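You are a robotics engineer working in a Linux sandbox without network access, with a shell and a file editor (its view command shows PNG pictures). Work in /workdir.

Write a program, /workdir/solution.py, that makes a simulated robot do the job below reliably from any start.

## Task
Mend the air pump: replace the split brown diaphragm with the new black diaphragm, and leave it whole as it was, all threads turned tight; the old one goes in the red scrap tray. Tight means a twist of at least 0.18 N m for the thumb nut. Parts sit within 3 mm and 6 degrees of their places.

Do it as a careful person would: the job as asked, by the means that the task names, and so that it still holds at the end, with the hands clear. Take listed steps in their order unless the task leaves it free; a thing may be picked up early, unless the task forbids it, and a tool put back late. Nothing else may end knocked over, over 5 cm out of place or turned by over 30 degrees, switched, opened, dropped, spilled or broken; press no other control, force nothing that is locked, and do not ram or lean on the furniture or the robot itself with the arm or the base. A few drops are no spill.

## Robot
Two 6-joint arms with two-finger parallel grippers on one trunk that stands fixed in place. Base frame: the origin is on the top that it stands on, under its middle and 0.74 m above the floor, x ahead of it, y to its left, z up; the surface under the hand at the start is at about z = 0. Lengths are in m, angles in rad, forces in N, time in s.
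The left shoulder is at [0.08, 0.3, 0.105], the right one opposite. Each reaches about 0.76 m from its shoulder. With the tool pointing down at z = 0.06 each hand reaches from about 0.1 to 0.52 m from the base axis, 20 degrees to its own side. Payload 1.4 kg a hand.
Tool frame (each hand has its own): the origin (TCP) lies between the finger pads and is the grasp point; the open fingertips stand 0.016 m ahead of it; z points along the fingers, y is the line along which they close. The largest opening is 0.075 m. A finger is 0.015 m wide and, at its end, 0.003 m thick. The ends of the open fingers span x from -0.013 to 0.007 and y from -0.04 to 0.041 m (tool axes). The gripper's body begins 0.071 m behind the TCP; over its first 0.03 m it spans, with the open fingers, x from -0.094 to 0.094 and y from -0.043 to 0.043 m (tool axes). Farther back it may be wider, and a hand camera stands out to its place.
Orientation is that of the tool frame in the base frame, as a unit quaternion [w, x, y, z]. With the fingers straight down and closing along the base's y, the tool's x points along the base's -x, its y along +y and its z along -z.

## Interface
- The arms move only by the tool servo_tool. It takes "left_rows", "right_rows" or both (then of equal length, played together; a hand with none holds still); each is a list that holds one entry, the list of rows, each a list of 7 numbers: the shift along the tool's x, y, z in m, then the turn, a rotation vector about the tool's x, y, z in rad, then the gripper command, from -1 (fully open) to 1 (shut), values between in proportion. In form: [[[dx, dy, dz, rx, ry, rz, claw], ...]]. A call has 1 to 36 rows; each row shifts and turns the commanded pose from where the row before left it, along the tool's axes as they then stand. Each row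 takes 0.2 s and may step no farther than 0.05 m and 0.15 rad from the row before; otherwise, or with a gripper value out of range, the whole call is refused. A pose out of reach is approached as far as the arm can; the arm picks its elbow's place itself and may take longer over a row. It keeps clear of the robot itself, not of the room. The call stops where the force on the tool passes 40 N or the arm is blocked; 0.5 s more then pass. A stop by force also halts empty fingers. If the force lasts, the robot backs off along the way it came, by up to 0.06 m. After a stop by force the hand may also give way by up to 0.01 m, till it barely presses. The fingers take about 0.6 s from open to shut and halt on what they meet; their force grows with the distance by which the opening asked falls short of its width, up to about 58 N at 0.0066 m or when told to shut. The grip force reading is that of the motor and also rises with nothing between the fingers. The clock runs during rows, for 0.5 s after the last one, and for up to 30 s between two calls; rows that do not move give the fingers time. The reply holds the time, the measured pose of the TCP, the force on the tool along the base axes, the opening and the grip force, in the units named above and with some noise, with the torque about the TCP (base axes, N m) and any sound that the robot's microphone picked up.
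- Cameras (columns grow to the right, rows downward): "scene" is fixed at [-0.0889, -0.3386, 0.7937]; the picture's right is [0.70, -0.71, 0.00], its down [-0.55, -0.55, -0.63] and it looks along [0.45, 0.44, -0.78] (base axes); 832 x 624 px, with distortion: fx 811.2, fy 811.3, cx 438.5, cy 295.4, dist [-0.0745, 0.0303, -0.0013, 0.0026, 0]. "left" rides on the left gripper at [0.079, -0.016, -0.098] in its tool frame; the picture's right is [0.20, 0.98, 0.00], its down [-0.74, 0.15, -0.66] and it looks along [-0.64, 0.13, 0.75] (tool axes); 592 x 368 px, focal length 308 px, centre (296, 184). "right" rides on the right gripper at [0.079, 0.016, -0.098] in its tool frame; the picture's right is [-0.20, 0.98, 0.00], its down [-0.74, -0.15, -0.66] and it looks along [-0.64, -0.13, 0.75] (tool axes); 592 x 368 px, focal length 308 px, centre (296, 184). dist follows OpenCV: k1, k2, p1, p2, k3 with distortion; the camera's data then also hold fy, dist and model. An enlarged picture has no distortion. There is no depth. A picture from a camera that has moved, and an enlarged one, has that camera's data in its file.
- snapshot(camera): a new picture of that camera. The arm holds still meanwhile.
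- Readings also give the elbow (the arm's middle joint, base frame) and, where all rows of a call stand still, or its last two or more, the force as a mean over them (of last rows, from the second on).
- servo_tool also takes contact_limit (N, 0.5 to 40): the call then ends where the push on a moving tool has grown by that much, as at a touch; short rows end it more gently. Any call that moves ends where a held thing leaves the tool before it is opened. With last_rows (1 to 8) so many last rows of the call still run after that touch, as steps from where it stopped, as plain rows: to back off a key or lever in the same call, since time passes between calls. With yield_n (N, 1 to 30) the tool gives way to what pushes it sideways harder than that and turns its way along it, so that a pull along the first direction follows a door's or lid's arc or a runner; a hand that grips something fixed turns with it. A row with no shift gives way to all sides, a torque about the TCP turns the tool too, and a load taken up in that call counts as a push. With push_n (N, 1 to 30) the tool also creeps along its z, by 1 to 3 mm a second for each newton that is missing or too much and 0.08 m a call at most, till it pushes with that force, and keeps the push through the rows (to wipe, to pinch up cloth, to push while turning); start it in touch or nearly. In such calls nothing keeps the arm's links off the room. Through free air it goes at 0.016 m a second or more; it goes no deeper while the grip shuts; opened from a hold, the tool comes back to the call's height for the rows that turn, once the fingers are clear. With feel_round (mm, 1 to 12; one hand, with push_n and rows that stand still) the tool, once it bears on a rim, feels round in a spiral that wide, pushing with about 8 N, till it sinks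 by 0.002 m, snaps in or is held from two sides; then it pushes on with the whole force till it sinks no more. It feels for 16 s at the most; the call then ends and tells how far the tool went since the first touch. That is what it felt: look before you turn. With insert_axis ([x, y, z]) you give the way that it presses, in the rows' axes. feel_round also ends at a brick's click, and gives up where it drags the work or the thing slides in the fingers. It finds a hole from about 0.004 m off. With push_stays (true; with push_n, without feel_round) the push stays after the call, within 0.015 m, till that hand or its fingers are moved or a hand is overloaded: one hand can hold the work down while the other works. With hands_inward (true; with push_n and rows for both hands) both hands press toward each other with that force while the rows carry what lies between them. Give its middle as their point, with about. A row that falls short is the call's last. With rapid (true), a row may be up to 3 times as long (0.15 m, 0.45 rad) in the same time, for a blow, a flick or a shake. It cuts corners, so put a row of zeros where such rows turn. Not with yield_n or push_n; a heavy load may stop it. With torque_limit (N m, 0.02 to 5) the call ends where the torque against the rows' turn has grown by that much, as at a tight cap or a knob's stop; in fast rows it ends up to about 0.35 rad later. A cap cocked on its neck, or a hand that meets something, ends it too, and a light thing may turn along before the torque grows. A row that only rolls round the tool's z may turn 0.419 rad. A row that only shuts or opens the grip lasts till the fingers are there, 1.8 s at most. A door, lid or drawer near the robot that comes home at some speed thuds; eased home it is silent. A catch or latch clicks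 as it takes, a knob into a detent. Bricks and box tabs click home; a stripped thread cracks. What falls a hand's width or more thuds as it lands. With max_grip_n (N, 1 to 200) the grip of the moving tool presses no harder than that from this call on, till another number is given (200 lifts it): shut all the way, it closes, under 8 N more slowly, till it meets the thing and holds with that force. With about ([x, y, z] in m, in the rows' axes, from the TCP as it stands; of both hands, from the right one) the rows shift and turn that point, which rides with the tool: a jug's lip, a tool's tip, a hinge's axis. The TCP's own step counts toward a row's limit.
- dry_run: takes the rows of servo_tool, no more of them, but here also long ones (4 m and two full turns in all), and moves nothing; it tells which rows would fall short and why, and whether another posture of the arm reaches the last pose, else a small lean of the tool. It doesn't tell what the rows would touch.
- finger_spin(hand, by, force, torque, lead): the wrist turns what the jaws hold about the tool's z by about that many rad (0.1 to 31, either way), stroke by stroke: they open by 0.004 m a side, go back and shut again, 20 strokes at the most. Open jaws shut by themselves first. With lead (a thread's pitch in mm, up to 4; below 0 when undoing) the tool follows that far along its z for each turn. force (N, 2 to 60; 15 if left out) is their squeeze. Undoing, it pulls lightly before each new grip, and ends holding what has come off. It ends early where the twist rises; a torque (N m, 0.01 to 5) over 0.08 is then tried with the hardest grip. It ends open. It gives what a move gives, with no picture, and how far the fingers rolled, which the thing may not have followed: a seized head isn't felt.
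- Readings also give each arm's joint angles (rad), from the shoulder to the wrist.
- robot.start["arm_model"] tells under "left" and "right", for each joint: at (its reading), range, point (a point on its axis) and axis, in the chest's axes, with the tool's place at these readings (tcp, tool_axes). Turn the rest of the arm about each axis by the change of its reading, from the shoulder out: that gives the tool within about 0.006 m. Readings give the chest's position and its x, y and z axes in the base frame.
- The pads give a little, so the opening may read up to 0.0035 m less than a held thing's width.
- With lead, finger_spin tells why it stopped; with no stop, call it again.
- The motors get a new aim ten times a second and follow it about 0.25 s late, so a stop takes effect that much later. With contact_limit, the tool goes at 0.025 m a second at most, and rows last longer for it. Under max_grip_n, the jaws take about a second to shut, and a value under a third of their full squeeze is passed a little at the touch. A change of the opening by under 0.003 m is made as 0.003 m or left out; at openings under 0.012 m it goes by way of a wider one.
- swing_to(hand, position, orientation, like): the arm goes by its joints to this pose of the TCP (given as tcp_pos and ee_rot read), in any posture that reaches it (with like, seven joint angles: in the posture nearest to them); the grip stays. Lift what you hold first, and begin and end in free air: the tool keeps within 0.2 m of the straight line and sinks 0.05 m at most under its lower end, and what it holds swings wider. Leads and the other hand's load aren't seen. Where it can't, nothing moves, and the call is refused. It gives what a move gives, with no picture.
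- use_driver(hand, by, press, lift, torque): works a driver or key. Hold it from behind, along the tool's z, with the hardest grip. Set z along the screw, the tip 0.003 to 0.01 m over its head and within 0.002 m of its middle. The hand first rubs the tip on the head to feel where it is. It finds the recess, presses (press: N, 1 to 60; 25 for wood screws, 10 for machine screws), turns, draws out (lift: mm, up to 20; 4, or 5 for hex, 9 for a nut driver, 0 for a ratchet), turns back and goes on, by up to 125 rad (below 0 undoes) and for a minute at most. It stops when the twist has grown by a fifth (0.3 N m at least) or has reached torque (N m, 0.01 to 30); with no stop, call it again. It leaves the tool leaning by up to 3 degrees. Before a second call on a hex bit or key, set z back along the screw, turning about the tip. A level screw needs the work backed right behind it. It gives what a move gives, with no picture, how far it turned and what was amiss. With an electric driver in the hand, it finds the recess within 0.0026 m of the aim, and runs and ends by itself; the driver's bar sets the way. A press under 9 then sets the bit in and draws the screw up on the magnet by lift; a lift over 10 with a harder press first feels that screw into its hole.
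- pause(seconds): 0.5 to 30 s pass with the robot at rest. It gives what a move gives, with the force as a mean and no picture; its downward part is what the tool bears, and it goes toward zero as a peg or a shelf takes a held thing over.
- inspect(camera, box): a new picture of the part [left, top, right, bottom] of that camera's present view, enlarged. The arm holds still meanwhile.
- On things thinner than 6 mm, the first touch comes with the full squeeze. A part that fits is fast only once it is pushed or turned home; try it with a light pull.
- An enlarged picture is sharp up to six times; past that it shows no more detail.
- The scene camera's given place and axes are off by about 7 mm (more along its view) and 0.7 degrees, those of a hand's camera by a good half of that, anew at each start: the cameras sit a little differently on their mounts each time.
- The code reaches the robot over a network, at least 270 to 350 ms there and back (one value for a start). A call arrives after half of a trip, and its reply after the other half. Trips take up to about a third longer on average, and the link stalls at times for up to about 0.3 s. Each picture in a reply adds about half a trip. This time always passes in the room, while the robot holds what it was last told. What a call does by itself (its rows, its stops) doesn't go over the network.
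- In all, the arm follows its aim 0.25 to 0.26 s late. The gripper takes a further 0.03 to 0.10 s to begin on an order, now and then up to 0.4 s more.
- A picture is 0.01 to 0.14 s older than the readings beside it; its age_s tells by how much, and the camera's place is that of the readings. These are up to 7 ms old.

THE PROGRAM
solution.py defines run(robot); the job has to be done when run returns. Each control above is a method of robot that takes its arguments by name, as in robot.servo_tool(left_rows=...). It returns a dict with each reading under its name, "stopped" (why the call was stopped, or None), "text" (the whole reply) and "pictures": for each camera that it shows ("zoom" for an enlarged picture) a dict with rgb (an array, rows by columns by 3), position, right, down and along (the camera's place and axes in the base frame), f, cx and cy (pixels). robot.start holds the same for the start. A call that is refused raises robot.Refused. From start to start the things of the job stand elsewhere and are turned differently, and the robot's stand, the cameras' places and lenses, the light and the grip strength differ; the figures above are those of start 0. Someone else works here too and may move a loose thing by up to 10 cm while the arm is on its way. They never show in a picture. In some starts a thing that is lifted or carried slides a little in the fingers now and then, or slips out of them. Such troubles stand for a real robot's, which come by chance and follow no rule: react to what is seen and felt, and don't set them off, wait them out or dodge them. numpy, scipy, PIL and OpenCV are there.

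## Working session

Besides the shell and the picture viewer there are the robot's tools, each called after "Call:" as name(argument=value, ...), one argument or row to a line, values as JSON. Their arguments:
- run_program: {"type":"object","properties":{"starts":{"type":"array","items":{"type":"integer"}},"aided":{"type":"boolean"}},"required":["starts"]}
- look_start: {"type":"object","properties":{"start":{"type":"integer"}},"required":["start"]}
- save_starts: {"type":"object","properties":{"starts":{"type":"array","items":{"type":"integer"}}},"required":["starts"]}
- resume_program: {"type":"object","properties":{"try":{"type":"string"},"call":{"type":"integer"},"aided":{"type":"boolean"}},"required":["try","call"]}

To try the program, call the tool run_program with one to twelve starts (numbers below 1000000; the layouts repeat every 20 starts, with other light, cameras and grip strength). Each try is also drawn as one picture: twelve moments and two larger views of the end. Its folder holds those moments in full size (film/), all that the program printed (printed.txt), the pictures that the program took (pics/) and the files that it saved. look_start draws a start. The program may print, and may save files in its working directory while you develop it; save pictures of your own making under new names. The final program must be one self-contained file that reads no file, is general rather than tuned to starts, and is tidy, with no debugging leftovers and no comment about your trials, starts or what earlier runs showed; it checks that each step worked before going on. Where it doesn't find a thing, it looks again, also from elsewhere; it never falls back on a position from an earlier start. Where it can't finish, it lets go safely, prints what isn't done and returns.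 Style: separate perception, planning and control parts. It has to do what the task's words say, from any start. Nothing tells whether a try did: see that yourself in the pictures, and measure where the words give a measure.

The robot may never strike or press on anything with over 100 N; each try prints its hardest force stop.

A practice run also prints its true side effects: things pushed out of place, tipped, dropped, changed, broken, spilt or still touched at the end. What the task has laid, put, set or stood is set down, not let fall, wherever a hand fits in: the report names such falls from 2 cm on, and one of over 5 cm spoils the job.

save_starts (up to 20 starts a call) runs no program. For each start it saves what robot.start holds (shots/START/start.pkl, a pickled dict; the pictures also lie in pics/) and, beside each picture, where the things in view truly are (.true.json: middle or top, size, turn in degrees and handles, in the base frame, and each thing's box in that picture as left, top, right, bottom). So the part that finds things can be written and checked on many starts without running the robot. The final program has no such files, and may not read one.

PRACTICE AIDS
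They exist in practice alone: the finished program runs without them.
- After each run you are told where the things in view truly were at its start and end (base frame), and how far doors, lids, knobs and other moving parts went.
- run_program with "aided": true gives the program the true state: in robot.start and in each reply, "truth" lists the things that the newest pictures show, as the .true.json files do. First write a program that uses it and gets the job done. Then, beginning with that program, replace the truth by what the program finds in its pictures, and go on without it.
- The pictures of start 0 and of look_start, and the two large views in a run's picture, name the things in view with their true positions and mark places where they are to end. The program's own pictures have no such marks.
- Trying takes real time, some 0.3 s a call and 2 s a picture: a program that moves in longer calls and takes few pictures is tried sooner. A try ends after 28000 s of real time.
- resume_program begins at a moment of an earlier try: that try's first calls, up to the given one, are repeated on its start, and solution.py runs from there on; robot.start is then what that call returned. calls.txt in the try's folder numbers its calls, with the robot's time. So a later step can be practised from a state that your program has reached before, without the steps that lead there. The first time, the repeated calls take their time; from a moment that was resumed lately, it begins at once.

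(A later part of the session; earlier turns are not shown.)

```bash
cd /workdir && cat src/55_station.py src/57_skills.py
```

```text
# ======================================================================================
# Control: getting the hands about, and keeping track of the things
# ======================================================================================

class Station:
    """The two hands at the bench."""

    def __init__(self, robot):
        self.robot, self.bench, self.current, self.recent = robot, Bench(), None, []
        self.hands = left, right = Hand(robot, "left"), Hand(robot, "right")
        left.partner, right.partner = right, left

    def lying(self, *left_out):
        return self.bench.loose(*left_out, *(hand.load for hand in self.hands))

    def obstacles(self, *left_out):
        held = [hand.load for hand in self.hands if hand.load]
        return [] if self.bench.board is None else surroundings(self.bench, self.hands, *left_out, *held)

    def travel(self, hand, goal, tolerance=8 * MM):
        obstacles = self.obstacles() + [Solid(placed(hand.partner.body.shapes, hand.partner.pose), 0.015)]
        legs = route(hand, hand.body, hand.pose, goal, obstacles)
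        if legs is None:
            hand.mishaps.append(goal)
            raise Trouble(f"there is no clear way for the {hand.side} hand")
        hand.follow(legs, tolerance)

    def rest(self, hand):
        pose = rest_pose(hand, self.bench.board)
        if norm(difference(hand.pose, pose)[:3]) > 0.04:
            self.travel(hand, pose, 0.02)

    def rest_both(self):
        for hand in sorted(self.hands, key=lambda hand: hand is not self.current):
            self.rest(hand)

    def use(self, hand):
        """Gives a hand the bench to itself."""
        self.rest(hand.partner)
        self.current = hand

    def nearest_hand(self, point):
        return min(self.hands,
                   key=lambda hand: norm(hand.base - point) - 0.1 * (hand is self.current) + 0.3 * bool(hand.load))

    def calibrate(self, hand):
        """Learns how the hand's camera sits and where the board lies before it."""
        bench = self.bench
        self.use(hand)
        for tool in survey_poses(hand):
            self.travel(hand, tool, 0.02)
            if not hand.mounted and not hand.measure_mount():
                continue
            view = hand.picture()
            expected, board = view.tool, find_board(view)
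            if board is not None:
                if bench.board is None:
                    off = difference(view.tool, expected)
                    bench.board = flat(*off[:2]) @ about(view.tool[:3, 3], UP * off[5] / 2) @ board
                view.pose = bench.board @ inv(board) @ view.pose
                hand.learn(view)
                hand.grey, hand.calibrated = view.balance(bench.board, hand.grey), True
                return self.recent.append(view)
        raise Trouble(f"the {hand.side} hand's camera does not make out the board")

    def views(self, hand, points=None):
        """A picture, and a close-up of the points if there are any."""
        view = hand.look(self.bench.board)
        return [view] if points is None else [view, hand.close_up(view, points)]

    def hover(self, point, back=0.03):
        """Takes a hand to one vantage on a point after the other, and yields it there."""
        hand = self.nearest_hand(point)
        self.use(hand)
        for tool in vantages(hand, hand.body, point, self.bench.board, self.obstacles(), back):
            self.travel(hand, tool)
            yield hand

    def lookouts(self, part):
        """Views from ever more places, beginning where a part was last seen."""
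        near = (self.current.pose if part.pose is None else part.pose)[:3, 3] * [1, 1, 0]
        spots = [apply(self.bench.board, [x, y, 0]) for x in (-0.27, -0.09, 0.09, 0.27) for y in (-0.16, 0.04)]
        for spot in [near] * (part.pose is not None) + sorted(spots, key=lambda spot: norm(spot - near)):
            for hand in self.hover(spot):
                self.recent += self.views(hand)
                yield self.recent[-1]

    def examine(self, part, point):
        """Looks at a point from two sides, and places the part if it shows there."""
        bench, close_ups = self.bench, []
        ring = point + Cylinder.spokes(HEADINGS[::3]) * (np.abs(part.kind.footprint).max() + 0.025)
        for hand in self.hover(point, 0.03 if part.period else 0.08):
            view, close_up = self.views(hand, ring)
            self.recent.append(view)
            close_ups.append(close_up)
        sighting = close_ups and (search(close_ups, part, bench) or search(close_ups[::-1], part, bench))
        if sighting:
            part.place(sighting.pose)
            if part.seat is not None and not bench.pump.lost and is_on_pins(part, inv(bench.pump.pose) @ part.pose):
                part.sits, part.astray = inv(bench.pump.pose) @ part.pose, False

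    def find(self, part):
        """Follows up whatever looks like a lost part; the poorer leads wait till the whole bench has been seen."""
        lookouts, pending, tried, seen = self.lookouts(part), [], [], 0
        while part.lost:
            pending += [(score - 0.2 * sum(norm(point - other) < 0.03 for other in tried), point)
                        for view in self.recent[seen:] for score, point in leads(view, part, self.bench)]
            pending = [(score, point) for score, point in pending if not tried or norm(point - tried[-1]) > 0.03]
            seen, (score, point) = len(self.recent), max(pending, key=lambda lead: lead[0], default=(0, None))
            if score > 0.55 and len(tried) < 10 or next(lookouts, None) is None:
                if point is None or len(tried) > 16:
                    raise Trouble(f"the {part.name} cannot be found")
                tried.append(point)
                self.examine(part, point)
                if part.lost and score > 0.7:
                    self.current.mishaps.append(self.current.pose)

    def forget(self, part):
        """Gives up what is known of a part's place, and the pictures from before."""
        for hand in self.hands:
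            if hand.load is part:
                hand.load = None
        part.pose, part.sits, part.lost, self.recent = self.bench.pose_of(part), None, True, []
        part.astray = part.seat is not None

    def confirm(self, views, part):
        """Measures a loose part, or the pump, which should be where it was last seen."""
        sighting = sight_again(views, part, self.bench)
        if sighting is None:
            raise Lost(part)
        if norm(sighting.pose[:3, 3] - part.pose[:3, 3]) > 0.012:
            raise Lost(part, "has moved")
        part.place(sighting.pose)

    def measure(self, views, part):
        """Measures a part where it lies, or where it sits on the pump."""
        bench = self.bench
        if part.sits is None:
            return self.confirm(views, part)
        self.confirm(views, bench.pump)
        sighting = sight_seated(views, part, bench)
        if sighting is None:
            raise Lost(part)
        part.sits = inv(bench.pump.pose) @ sighting.pose

    def views_of(self, part):
        """Takes a hand over a part, and returns what it sees there from two sides."""
        views = [self.views(hand)[0] for hand in self.hover(self.bench.pose_of(part)[:3, 3])]
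        if not views:
            raise Trouble(f"the {part.name} is out of the hands' sight")
        return views


# ======================================================================================
# Control: taking, setting down and fitting parts
# ======================================================================================

SLACK = 4 * MM  # how far above its place a part may be let go


class Handling(Station):

    def holder(self, part):
        return next((hand for hand in self.hands if hand.load is part), None)

    def approach(self, hand, part, tool):
        """Brings the open fingers round a part, from above and by sight, to about this pose."""
        bench, gap = self.bench, min(part.kind.width + PLAY, OPEN)
        anchor = bench.pose_of(part)

        def aim():
            pose = bench.pose_of(part)
            if part.period:
                return pose @ inv(anchor) @ tool
            return flat(*(apply(pose, part.kind.pinch) - apply(anchor, part.kind.pinch))) @ tool

        if abs(hand.gap - gap) > 3 * MM:
            hand.open(gap)
        self.travel(hand, raised(tool, 0.05 if hand.room(raised(tool, 0.05)) > 0 else 0.03))
        for height, tolerance in ((0.022, 2 * MM), (0, 1.5 * MM)):
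            self.measure(self.views(hand), part)
            hand.move(raised(aim(), height), tolerance)
        self.measure(self.views(hand), part)
        if norm(difference(hand.pose, aim())[:3]) > 1.5 * MM:
            hand.move(aim(), 1.5 * MM)

    def grip(self, hand, part, force):
        hand.shut(force)
        if not 0.3 * part.kind.width < hand.gap < part.kind.width + 4 * MM:
            raise Trouble(f"the fingers have not got hold of the {part.name}")

    def take(self, hand, part, pose):
        """From now on the gripped part, which is at this pose, goes with the hand."""
        hand.load, hand.grasp = part, inv(hand.pose) @ pose
        hand.grasp[1, 3] -= apply(hand.grasp, part.kind.pinch)[1]
        hand.first_grasp = hand.grasp
        part.pose, part.sits = pose, None

    def check_hold(self, hand, points=None):
        """Sees how the load sits in the fingers, and returns the views."""
        part = hand.load
        own = apply(hand.pose @ hand.grasp, edge_points(part.shapes))
        views = self.views(hand, None if points is None else np.r_[own, points])
        tool = views[0].tool
        steady, slipped = (sight_held(views, part, tool, hand.first_grasp, hand.gap, slip) for slip in (False, True))
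        if slipped.good and slipped.found > 1.25 * steady.found:
            hand.grasp = hand.first_grasp = inv(tool) @ slipped.pose @ hand.first_grasp
        elif steady.good:
            hand.grasp = inv(tool) @ steady.pose @ hand.first_grasp
        part.pose = tool @ hand.grasp
        return views

    def seize(self, part, plan):
        hand, bench = plan.arm, self.bench
        self.use(hand)
        spin = inv(bench.pose_of(part)) @ plan.pick.pose
        self.approach(hand, part, plan.pick.tool)
        self.grip(hand, part, part.kind.grip)
        hand.look(bench.board)
        self.take(hand, part, bench.pose_of(part) @ spin)
        return hand

    def pick(self, part, plan):
        rise, hand = pick_rise(part), self.seize(part, plan)
        hand.move(raised(hand.pose, rise), step=6 * MM)
        self.check_hold(hand)

    def peek(self, hand, tool, points):
        """Views of the points from beside a pose, if the load would hide them from there."""
        if in_sight(hand, hand.body, tool, points) > 0.25:
            return None
        self.travel(hand, beside(hand, hand.body, tool, points, self.obstacles()))
        return self.views(hand, points)

    def set_down(self, hand, reach, rise):
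        """Lowers the load till it stands, lets go and sees where it has come to lie."""
        self.use(hand)
        part, above = hand.load, raised(reach.tool, rise)
        patch = apply(reach.pose, part.kind.footprint + 0.012 * np.sign(part.kind.footprint))
        if views := self.peek(hand, above, patch):
            self.check_place(part, views, patch)
        self.travel(hand, above)
        self.check_place(part, self.check_hold(hand), patch)
        tool = reach.pose @ inv(hand.grasp)
        if hand.room(tool) < -0.03 or headroom(hand.empty, raised(tool, SLACK), self.obstacles()) < -2 * MM:
            raise Trouble(f"the {part.name} has shifted in the fingers")
        hand.move(raised(tool, 6 * MM), 2 * MM)
        hand.sink(hand.pose[2, 3] - tool[2, 3] + 1.5 * MM)
        if 20 * DEG < tilt_of(reach.pose) < 70 * DEG:
            self.tip_upright(hand, reach.pose)
        hand.open(part.kind.width + PLAY)
        part.place(reach.pose)
        part.astray = False
        hand.move(raised(hand.pose, 0.03))
        if is_upright(reach.pose):
            self.confirm(self.views(hand), part)
        else:
            self.forget(part)
            self.find(part)

    def tip_upright(self, hand, pose):
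        """Rolls a tilted part over the edge that it stands on, so that it swivels in a light grip."""
        part, start = hand.load, hand.pose
        points = apply(pose, edge_points(part.shapes, 1 * MM))
        edge, pinch = points[points[:, 2].argmin()], apply(pose, part.kind.pinch)
        turn = unit(np.cross(pose[:3, 2], UP)) * tilt_of(pose)
        shifts = [apply(about(edge, turn * share), pinch) - pinch - 3 * MM * UP for share in np.linspace(0, 0.9, 10)]
        hand.shut(4)
        hand.send(hand.rows_along([[flat(*shift) @ start for shift in shifts]]))

    def check_place(self, load, views, patch):
        """Makes sure that the tray is under a part that goes into it, and that any other place is still bare."""
        if norm(patch.mean(0) - self.bench.tray.pose[:3, 3]) < 0.03:
            self.confirm(views, self.bench.tray)
        elif part := intruder(views[0], patch, self.bench, load):
            raise Lost(part, "has moved")

    def plan(self, part, goal_for, spares=()):
        """How to take a part to a goal: by its usual grasp, else by the first of the spare ones that serves."""
        obstacles = self.obstacles(part)
        plans = (plan for pinch in [part.kind.pinch] + [(x * MM, 0, z * MM) for x, z in spares]
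                 for plan in plan_transfers(self.hands, part, pinch, goal_for, self.bench, obstacles, self.current))
        return next((plan for plan in islice(plans, 40) if not plan.arm.is_barred_from(plan.pick.tool)), None)

    def reach_for(self, hand, goal):
        best = partial(choose, hand, hand.load, hand.grasp, goal, self.bench.board, self.obstacles())
        return best() or best(SLACK)

    def park(self, part, onward=None):
        """Takes a part, if it is not yet held, and sets it down in a free place; a round one as upright as may be."""
        board, obstacles = self.bench.board, self.obstacles(part)
        relay = onward and relay_goal(self.bench, part, self.hands, onward, obstacles)
        goals = {hand: relay or parking_goal(self.bench, part, [hand]) for hand in self.hands}

        def goal_for(hand, grasp):
            return goals[hand] if part.period else righting_goal(goals[hand], part, hand, grasp, board, obstacles)

        if not self.holder(part):
            plan = self.plan(part, goal_for, part.kind.spares)
            if plan is None:
                raise Lost(part, "seems to lie where no hand can move it")
            self.pick(part, plan)
        hand = self.holder(part)
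        goal = goal_for(hand, hand.grasp)
        reach = self.reach_for(hand, goal) or self.reach_for(hand, replace(goal, suits=None))
        if reach is None:
            raise Trouble(f"the {hand.side} hand has no place for the {part.name}")
        self.set_down(hand, reach, goal.rise)

    def fetch(self, part, goal_of):
        """Gets a part into a hand that can take it to a goal, by way of the other hand if need be."""
        for _ in range(12):
            hand, goal = self.holder(part), goal_of(self.bench, part)
            if hand:
                if reach := self.reach_for(hand, goal):
                    return hand, reach, goal.rise
                self.park(part, goal)
            elif not is_upright(self.bench.pose_of(part)):
                self.park(part)
            elif plan := self.plan(part, lambda hand, grasp: goal):
                self.pick(part, plan)
            else:
                self.park(part, goal)
        raise Trouble(f"no hand can bring the {part.name} to its place")

    def line_up(self, hand, part, reach):
        """Holds the load just over its pins, and measures both; returns its seat in the pump's frame."""
        self.use(hand)
        bench = self.bench
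        seat, aside = inv(bench.pump.pose) @ reach.pose, None
        if part is bench.cover:
            chassis = apply(bench.pump.pose, edge_points(BLOCK, 0.02))
            aside = self.peek(hand, raised(reach.tool, part.kind.rise), chassis)
        if aside:
            self.confirm(aside, bench.pump)
        for height in np.unique([max(part.kind.rise, part.kind.entry + 0.02), part.kind.entry + 0.012])[::-1]:
            tool = raised(bench.pump.pose @ seat, height) @ inv(hand.grasp)
            if height > part.kind.entry + 0.015:
                self.travel(hand, tool if hand.room(tool) > 0 else raised(reach.tool, part.kind.rise), 2 * MM)
            else:
                hand.move(tool, 1.5 * MM, 6 * MM)
            pins = apply(bench.pump.pose @ seat, part.kind.footprint + UP * part.kind.entry)
            views = self.check_hold(hand, pins)
            if not aside:
                self.confirm(views, bench.pump)
            if part.kind is NUT:
                part.seat = sight_stud(views, part, bench)
                seat[:2, 3] = part.seat[:2, 3]
        return seat

    def feel_height(self, hand, nut, goal):
        """Rests the nut on top of its stud, which tells what a picture cannot: how far it is from the camera."""
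        aside = flat(*hand.pose[:2, 1] * 4.5 * MM) @ goal
        hand.move(raised(aside, nut.kind.entry + 5 * MM) @ inv(hand.grasp), 1.2 * MM)
        hand.sink((hand.pose @ hand.grasp)[2, 3] - goal[2, 3] - nut.kind.entry + 6 * MM, 1.5 * MM)
        view = self.check_hold(hand)[0]
        ray, error = nut.pose[:3, 3] - view.eye, goal[2, 3] + nut.kind.entry - nut.pose[2, 3]
        if error > 3 * MM:
            raise Lost(self.bench.pump, "has no stud where the nut came down")
        nut.pose = flat(*ray / ray[2] * error) @ nut.pose
        hand.grasp = hand.first_grasp = inv(view.tool) @ nut.pose

    def engage(self, hand, part, reach):
        """Sets the load on its pins, trying again beside the spot till it is seen to sink onto them."""
        seat, entry, pressed, touched = self.line_up(hand, part, reach), part.kind.entry, 0.0, False
        if part.kind is NUT:
            self.feel_height(hand, part, self.bench.pump.pose @ seat)
            touched = True
        for _ in range(10):
            goal = self.bench.pump.pose @ seat
            off = difference(goal, part.pose)
            if off[2] < entry - 2 * MM and norm(off[:2]) < 2.5 * MM:
                return goal
            astray = norm(off[:2]) + abs(off[5]) * part.kind.footprint[:, 0].max() * 0.5 * bool(part.period)
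            over = off[2] < entry + 5 * MM
            depth = entry - 4.5 * MM if over and (astray < 2 * MM or touched) else entry + 2.5 * MM
            top = max(entry + 5 * MM, off[2]) + pressed
            legs = [] if over and astray < 0.6 * MM and not touched else [[raised(goal, top) @ inv(hand.grasp)]]
            last = legs[0][0] if legs else hand.pose
            legs.append(between(last, raised(last, depth + pressed - (top if legs else off[2])), 1.2 * MM, 0.1))
            hand.send(hand.rows_along(legs))
            touched = depth < entry
            if touched and off[2] < entry + 1 * MM:
                self.check_hold(hand)
            else:
                hand.look(self.bench.board)
            pressed = max(0.0, part.pose[2, 3] - goal[2, 3] - depth) if touched else 0.0
        hand.move(raised(hand.pose, 0.015))
        raise Trouble(f"the {part.name} does not go onto its pins")

    def let_go(self, hand, part):
        """Leaves the load on the pump."""
        hand.open(part.kind.width + PLAY)
        part.sits, part.astray = part.seat, False
        hand.move(raised(hand.pose, 0.03))
        self.measure(self.views(hand, apply(self.bench.pose_of(part), edge_points(part.shapes))), part)
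        if not is_seated(part):
            raise Trouble(f"the {part.name} does not sit in its place")
```

```bash
cd /workdir && cat src/42_clear.py src/45_plan.py
```

```text
# ======================================================================================
# Planning: keeping clear
# ======================================================================================

AMPLE = 0.03
CRUISE = 0.095
LEANS = {1: 50 * DEG, -1: 35 * DEG}  # how far the hand can lean, onto its camera or onto its back, just over a top


class Hull(Wire):
    """The convex solid through some rectangles (x0, x1, y0, y1, z), in millimetres."""

    def __init__(self, *rectangles):
        rings = MM * np.array([[(x0, y0, z), (x1, y0, z), (x1, y1, z), (x0, y1, z)]
                               for x0, x1, y0, y1, z in rectangles])
        corners = rings.reshape(-1, 3)
        super().__init__([*zip(corners, corners[4:]), *zip(corners, np.roll(rings, 1, 1).reshape(-1, 3))])
        planes = np.unique(ConvexHull(corners).equations.round(9), axis=0)
        self.normals, self.offsets = planes[:, :3], -planes[:, 3]


class Solid:
    """Convex shapes with points on their edges."""

    def __init__(self, shapes, step=6 * MM):
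        self.shapes = [shape for shape in shapes if shape.normals is not None]
        self.points = edge_points(self.shapes, step)
        self.low, self.high = self.points.min(0) - AMPLE, self.points.max(0) + AMPLE

    def distances(self, points):
        near, result = ((points > self.low) & (points < self.high)).all(1), np.full(len(points), np.inf)
        if near.any():
            result[near] = np.min([(points[near] @ shape.normals.T - shape.offsets).max(1) for shape in self.shapes], 0)
        return result


@cache
def gripper(side, gap_mm):
    """The hand's shapes, of which the first is its camera."""
    half, camera = gap_mm / 2, -16 if side == "left" else 16
    shapes = [Hull(*((8, x, camera - 14, camera + 14, z) for x, z in ((79, -83), (94, -100), (79, -118))))]
    sections = (-4.5, 5.5, 3, 16), (-29, 6, 7.5, -12), (-91, 6, 19, -48), (-91, 7, 26, -71)
    for sign in (-1, 1):
        tip, knee, heel, root = ((back, front, sign * half, sign * (half + thickness), z)
                                 for back, front, thickness, z in sections)
        shapes += [Hull(tip, knee), Hull(knee, heel, root)]
    width = max(43, half + 26)
    return Solid(shapes + [Box((-94, -width, -101), (8, width, -71)), Box((-82, -38, -215), (-6, 38, -101))])


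def headroom(body, tool, obstacles):
    """The room round a hand's body, beyond a margin that grows away from the fingertips."""
    def margins(points):
        return 0.05 * norm(points - UP * FINGERTIP, axis=1)

    points, margin = apply(tool, body.points), margins(body.points)
    room = min(AMPLE, (points[:, 2] - margin).min())
    for obstacle in obstacles:
        if (obstacle.low < points.max(0)).all() and (obstacle.high > points.min(0)).all():
            theirs = apply(inv(tool), obstacle.points)
            room = min(room, (obstacle.distances(points) - margin).min())
            room = min(room, (body.distances(theirs) - margins(theirs)).min())
    return room


def surroundings(bench, arms, *left_out):
    """The board, the leaflet that leans back behind it, the robot's feet and the things on the board."""
    leaflet = Hull((-300, 300, 160, 400, 0), (-300, 300, 350, 400, 265))
    feet = [placed([Box((-42, -110, 0), (42, 110, 50)), Cylinder(0, 59, 0, 170)], flat(*arm.base)) for arm in arms]
    return ([Solid(placed([shape], bench.board), 0.1) for shape in (*BOARD, leaflet)]
            + [Solid(shapes, 0.02) for shapes in feet + [[Cylinder(0, 62, 0, 150)]]]
            + [Solid(shapes) for shapes in bench.things(*left_out)])


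def lifted(arm, body, tool, height):
    """The pose raised till the body is above a height, off the arm's foot, and leaned outward as far as that needs."""
    radial, axis = rot(UP * arm.azimuth(tool[:3, 3])).T[:2] * [[1], [-1]]
    tool = flat(*radial * max(0, 0.22 - radial @ (apply(tool, WRIST) - arm.base))) @ tool
    for lean in np.arange(0, 60, 3) * DEG:
        pose = nudged(tool, np.r_[ZERO, axis * lean])
        pose = raised(pose, max(0, height - apply(pose, body.points)[:, 2].min()))
        if arm.room(pose) > 0:
            return pose
    return None


def route(arm, body, start, goal, obstacles):
    """The legs of a clear way, if any, each a list of poses: straight on if it is short, else up, across and down."""
    tight = min(5 * MM, headroom(body, start, obstacles), headroom(body, goal, obstacles)) - 2 * MM
    twist, direct = difference(start, goal), between(start, goal, 0.015, 0.1)
    if norm(twist[:3]) < 0.07 and norm(twist[3:]) < 0.6:
        if all(headroom(body, pose, obstacles) > tight and arm.room(pose) > -0.04 for pose in direct):
            return [direct]
    for height in CRUISE + np.arange(5) * 0.02:
        a, b = (lifted(arm, body, pose, height) for pose in (start, goal))
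        if a is not None and b is not None:
            legs = between(start, a, 0.02, 0.12), arm.swing(a, b), between(b, goal, 0.02, 0.12)
            if all(headroom(body, pose, obstacles) > tight for leg in legs for pose in leg):
                return legs
    return None


# ======================================================================================
# Planning: where the hands look from, take the parts and put them
# ======================================================================================

PLAY = 16 * MM  # how much wider than a part the fingers open
HEADINGS = np.arange(24) * 15 * DEG
STANDS = (0, 0), (0.06, 0), (0.13, 0), (0, 0.1), (0, -0.1), (0.06, 0.15), (0.06, -0.15)
SIGHT = np.dstack([*np.mgrid[-0.8:0.8:7j, -0.55:0.25:5j], np.ones((7, 5))]).reshape(-1, 3)


def rest_pose(arm, board):
    """Drawn in, and swung outward as long as that keeps the hand near the board."""
    poses = [flat(*arm.base, azimuth * DEG * np.sign(arm.base[1])) @ pointing_down([0.22, 0, 0.175], 0, 22 * DEG)
             for azimuth in (45, 30, 15, 0)]
    return next((pose for pose in poses if board is not None and abs((inv(board) @ pose)[0, 3]) < 0.52), poses[-1])


def survey_poses(arm):
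    """Poses from which the hand's camera looks over the top before the robot, to one side and the other."""
    return [flat(*arm.base, -azimuth * DEG * np.sign(arm.base[1])) @ pointing_down([0.25, 0, 0.13], 0)
            for azimuth in (30, 0, 55, 15, 75)]


def outlook(arm, tool, board):
    """The share of the hand's picture that the board fills."""
    camera = inv(board) @ tool @ arm.mount
    rays = SIGHT @ camera[:3, :3].T
    ground = camera[:3, 3] + rays * camera[2, 3] / np.maximum(-rays[:, 2:], 1e-3)
    return (np.abs(ground[:, :2]) < BOARD_HALF).all(1).mean()


def awkwardness(arm, tool, board):
    """Grows as the hand leans, as it sees less of the grid, and near poses at which things have gone wrong."""
    mishaps = sum(np.exp(-np.sum((difference(tool, pose) / np.repeat([0.1, 0.6], 3)) ** 2)) for pose in arm.mishaps)
    return np.arccos(np.clip(-tool[2, 2], -1, 1)) / (20 * DEG) + 3 * max(0, 0.7 - outlook(arm, tool, board)) + mishaps


def in_sight(arm, body, tool, points):
    """The share of the points that the hand's camera has well within its picture, past the fingers and their load."""
    eye = arm.mount[:3, 3]
    rays = apply(inv(tool), points) - eye
    x, y, z = (rays @ arm.mount[:3, :3]).T
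    return ((np.abs(x) < 0.85 * z) & (np.abs(y) < 0.55 * z) & (hits(eye, rays, body.shapes[1:]) > 1)).mean()


def beside(arm, body, tool, points, obstacles):
    """The pose near this one from which the hand's camera sees most of the points."""
    shifts = product((-0.05, 0, 0.05, 0.1), (-0.12, -0.085, 0.085, 0.12))
    tools = [lifted(arm, body, tool @ flat(*shift), CRUISE) for shift in shifts]
    tools = [pose for pose in tools if pose is not None and headroom(body, pose, obstacles) > 5 * MM]
    return max(tools, default=tool,
               key=lambda pose: in_sight(arm, body, pose, points) - 2 * norm(difference(pose, tool)[:3]))


def vantages(arm, body, point, board, obstacles, back):
    """The best pose from which the hand's camera sees a point, and the best one that looks from another side."""
    options, patch = [], point + Cylinder.spokes(HEADINGS[::6]) * 0.015
    shapes = [shape for obstacle in obstacles for shape in obstacle.shapes]
    for heading, (farther, aside) in product(HEADINGS, STANDS):
        tool = pointing_down(point - rot(UP * heading) @ [back + farther, aside, 0], heading)
        tool = lifted(arm, body, tool, CRUISE + 0.01) if 0.13 < norm((tool[:3, 3] - arm.base)[:2]) < 0.6 else None
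        if tool is not None and in_sight(arm, body, tool, patch) == 1:
            eye = (tool @ arm.mount)[:3, 3]
            hidden = (hits(eye, patch - eye, shapes) < 1).mean()
            options.append((awkwardness(arm, tool, board) + 12 * np.hypot(farther, aside) + 2 * hidden, tool))
    tools, sides = [], []
    for _, tool in sorted(options, key=lambda option: option[0]):
        side = unit(((tool @ arm.mount)[:3, 3] - point)[:2])
        if len(tools) < 2 and all(side @ other < 0.5 for other in sides) and headroom(body, tool, obstacles) > 10 * MM:
            tools, sides = tools + [tool], sides + [side]
    return tools


def grasp_of(pinch, lean, heading=0.0):
    """A part's pose in the frame of a tool that pinches it at a point without the fingertips passing its underside."""
    beyond = 7 * MM
    if abs(lean) < 60 * DEG:
        beyond = min(beyond, (pinch[2] - 2 * MM - 4 * MM * abs(np.sin(lean))) / np.cos(lean))
    return inv(pointing_down(pinch, heading, lean) @ flat(z=beyond - FINGERTIP))


def is_upright(pose):
    return tilt_of(pose) < 10 * DEG


def grasps_of(part, pose, pinch):
    if not is_upright(pose) and not part.period:
        leans = tilt_of(pose) + np.array([-50, -43, -35, -30, -20, -8, 0, 12, 25, 30, 35, 41, 48]) * DEG
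        return [flat(yaw=roll * DEG) @ grasp_of(pinch, sign * lean) for sign in (1, -1) for lean in leans
                for roll in ((0, -25, 25) if lean > 155 * DEG else (0,))]
    return [grasp_of(pinch, lean * DEG, heading) for lean in (0, 6, -6, 12, -12, 19, -19, 27, -27)
            for heading in ((0, np.pi) if part.period else (0,))]


def spins(part, pose):
    """The poses that are as good as this one; a tilted round part is taken with the fingers closing level."""
    if part.period:
        return [pose]
    level = np.arctan2(pose[2, 1], pose[2, 0])
    return [pose @ flat(yaw=yaw) for yaw in (HEADINGS if abs(pose[2, 2]) > 0.985 else (level, level + np.pi))]


@dataclass
class Goal:
    """Poses of a part, with costs, and how far above them it comes straight down; `suits` may rule some out."""
    options: list
    rise: float = 0.025
    suits: object = None


@dataclass
class Reach:
    """A hand's pose at a part's pose."""
    cost: float
    pose: np.ndarray
    tool: np.ndarray


def choose(arm, part, grasp, goal, board, obstacles, slack=0.0):
    """The best of a goal's poses that the hand can come down to with this grasp, or to within `slack` above it."""
    body, best = gripper(arm.side, int(min(part.kind.width + PLAY, OPEN) / MM)), None
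    reaches = [Reach(cost, pose, pose @ inv(grasp)) for cost, pose in goal.options]
    reaches = [reach for reach in reaches if reach.tool[2, 2] < -0.6 and norm(reach.tool[:3, 3] - arm.base) < 0.62]
    for reach in reaches:
        reach.cost += awkwardness(arm, reach.tool, board)
    for reach in sorted(reaches, key=lambda reach: reach.cost):
        if best and reach.cost > best.cost:
            break
        room = arm.room(raised(reach.tool, goal.rise))
        room = min(room, arm.room(reach.tool)) if room > 0 else room
        reach.cost += 8 * max(0, 0.15 - room)
        if room > 0 and (not best or reach.cost < best.cost):
            heights = slack, goal.rise / 2, goal.rise
            clear = all(headroom(body, raised(reach.tool, dz), obstacles) > 0 for dz in heights)
            if clear and (not goal.suits or goal.suits(reach.pose)):
                best = reach
    return best


def pick_rise(part):
    return 0.03 if part.sits is None else max(0.03, part.kind.rise)


def any_spin(part, pose, rise=0.04):
    return Goal([(0, spun) for spun in spins(part, pose)], rise)


def seat_goal(bench, part):
    return any_spin(part, bench.pump.pose @ part.seat, part.kind.rise)


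def tray_goal(bench, part):
    spots = [(np.hypot(x, y) / 20, bench.tray.pose @ flat(x * MM, y * MM, 7 * MM))
             for x, y in product((-12, 0, 12), repeat=2)]
    return Goal([(cost, pose) for cost, spot in spots for pose in spins(part, spot)], 0.03)


def parking_cost(bench, part, pose, things):
    """How badly a place suits a part that is to wait there; infinite if it is off the board or close to something."""
    footprint = apply(pose, part.kind.footprint)
    gap = things.query(footprint[:, :2])[0].min()
    rim = (BOARD_HALF - np.abs(apply(inv(bench.board), footprint)[:, :2])).min()
    if gap < 0.02 or rim < 0.005:
        return np.inf
    apart = norm(pose[:2, 3] - bench.pump.pose[:2, 3])
    return 60 * max(0, 0.05 - gap) + 30 * max(0, 0.03 - rim) + 15 * max(0, 0.15 - apart) + apart


def parking_goal(bench, part, users):
    """Free places on the board that these arms reach well; the strip that both reach is left for handing over."""
    things, options = cKDTree(edge_points(bench.others(part))[:, :2]), []
    spots = apply(bench.board, list(product(np.linspace(-0.27, 0.27, 19), np.linspace(-0.11, 0.11, 9), [BOARD_TOP])))
    for spot in spots[bench.levels(spots, part) < BOARD_TOP + 1 * MM]:
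        spans = [norm(spot - arm.base) for arm in users]
        if max(spans) < 0.52 and min(spans) > 0.16:
            extra = 12 * max(0, max(spans) - 0.3) + 8 * max(0, 0.14 - abs(spot[1]))
            poses = [flat(*spot, yaw) for yaw in HEADINGS[::2] + yaw_of(bench.board)]
            costs = [parking_cost(bench, part, pose, things) for pose in (poses[:6] if part.period else poses[:1])]
            options += [(costs[k % len(costs)] + extra, pose) for k, pose in enumerate(poses)]
    return Goal(sorted((option for option in options if option[0] < np.inf), key=lambda option: option[0])[:240])


def relay_goal(bench, part, arms, onward, obstacles):
    """Parking places that both arms reach, and from which one of them can bring a part onward to a goal."""
    grasps = [(arm, grasp) for arm in arms for grasp in grasps_of(part, np.eye(4), part.kind.pinch)
              if choose(arm, part, grasp, onward, bench.board, obstacles)]

    def can_be_taken(pose):
        return any(choose(arm, part, grasp, any_spin(part, pose), bench.board, obstacles) for arm, grasp in grasps)

    return replace(parking_goal(bench, part, arms), suits=can_be_taken)


def righting_goal(parking, part, arm, grasp, board, obstacles):
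    """Parking places, with a round part turned so far upright that it settles on its base.

    If the hand cannot lean that far with this grasp, the part is laid where it can be taken square to its axis.
    """
    def can_be_taken(pose):
        grasps = (grasp_of(part.kind.pinch, side * (tilt_of(pose) - LEANS[-side])) for side in LEANS)
        return any(choose(arm, part, square, any_spin(part, pose), board, obstacles) for square in grasps)

    def lying(tilt):
        pose = part.resting(np.sign(lean) * tilt)
        return [(cost + tilt / (6 * DEG), spot @ pose) for cost, spot in parking.options[:120]]

    lean = np.arctan2(grasp[2, 0], -grasp[2, 2])
    tilts = np.unique(np.maximum(abs(lean) - LEANS[1 if lean > 0 else -1] * np.array([1, 0.87, 0.7, 0.4, 0]), 0))
    if tilts[0] > part.kind.tipping:
        return Goal(lying(max(tilts[0], part.kind.fallen)), suits=can_be_taken)
    return Goal([option for tilt in tilts[tilts <= part.kind.tipping] for option in lying(tilt)])


@dataclass
class Transfer:
    cost: float
    arm: Arm
    grasp: np.ndarray
    pick: Reach


def plan_transfers(arms, part, pinch, goal_for, bench, obstacles, current):
    """The hands and grasps that serve for taking a part and bringing it to its goal, the best first."""
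    poses, transfers = spins(part, bench.pose_of(part)), []
    places = {arm: Goal([(0.4 * (arm is not current), pose) for pose in poses], pick_rise(part)) for arm in arms}
    picks = [(arm, grasp, choose(arm, part, grasp, places[arm], bench.board, obstacles))
             for arm in arms for grasp in grasps_of(part, poses[0], pinch)]
    for arm, grasp, pick in sorted((entry for entry in picks if entry[2]), key=lambda entry: entry[2].cost):
        while transfers and transfers[0].cost < pick.cost:
            yield transfers.pop(0)
        if place := choose(arm, part, grasp, goal_for(arm, grasp), bench.board, obstacles):
            insort(transfers, Transfer(pick.cost + place.cost, arm, grasp, pick), key=lambda plan: plan.cost)
    yield from transfers
```

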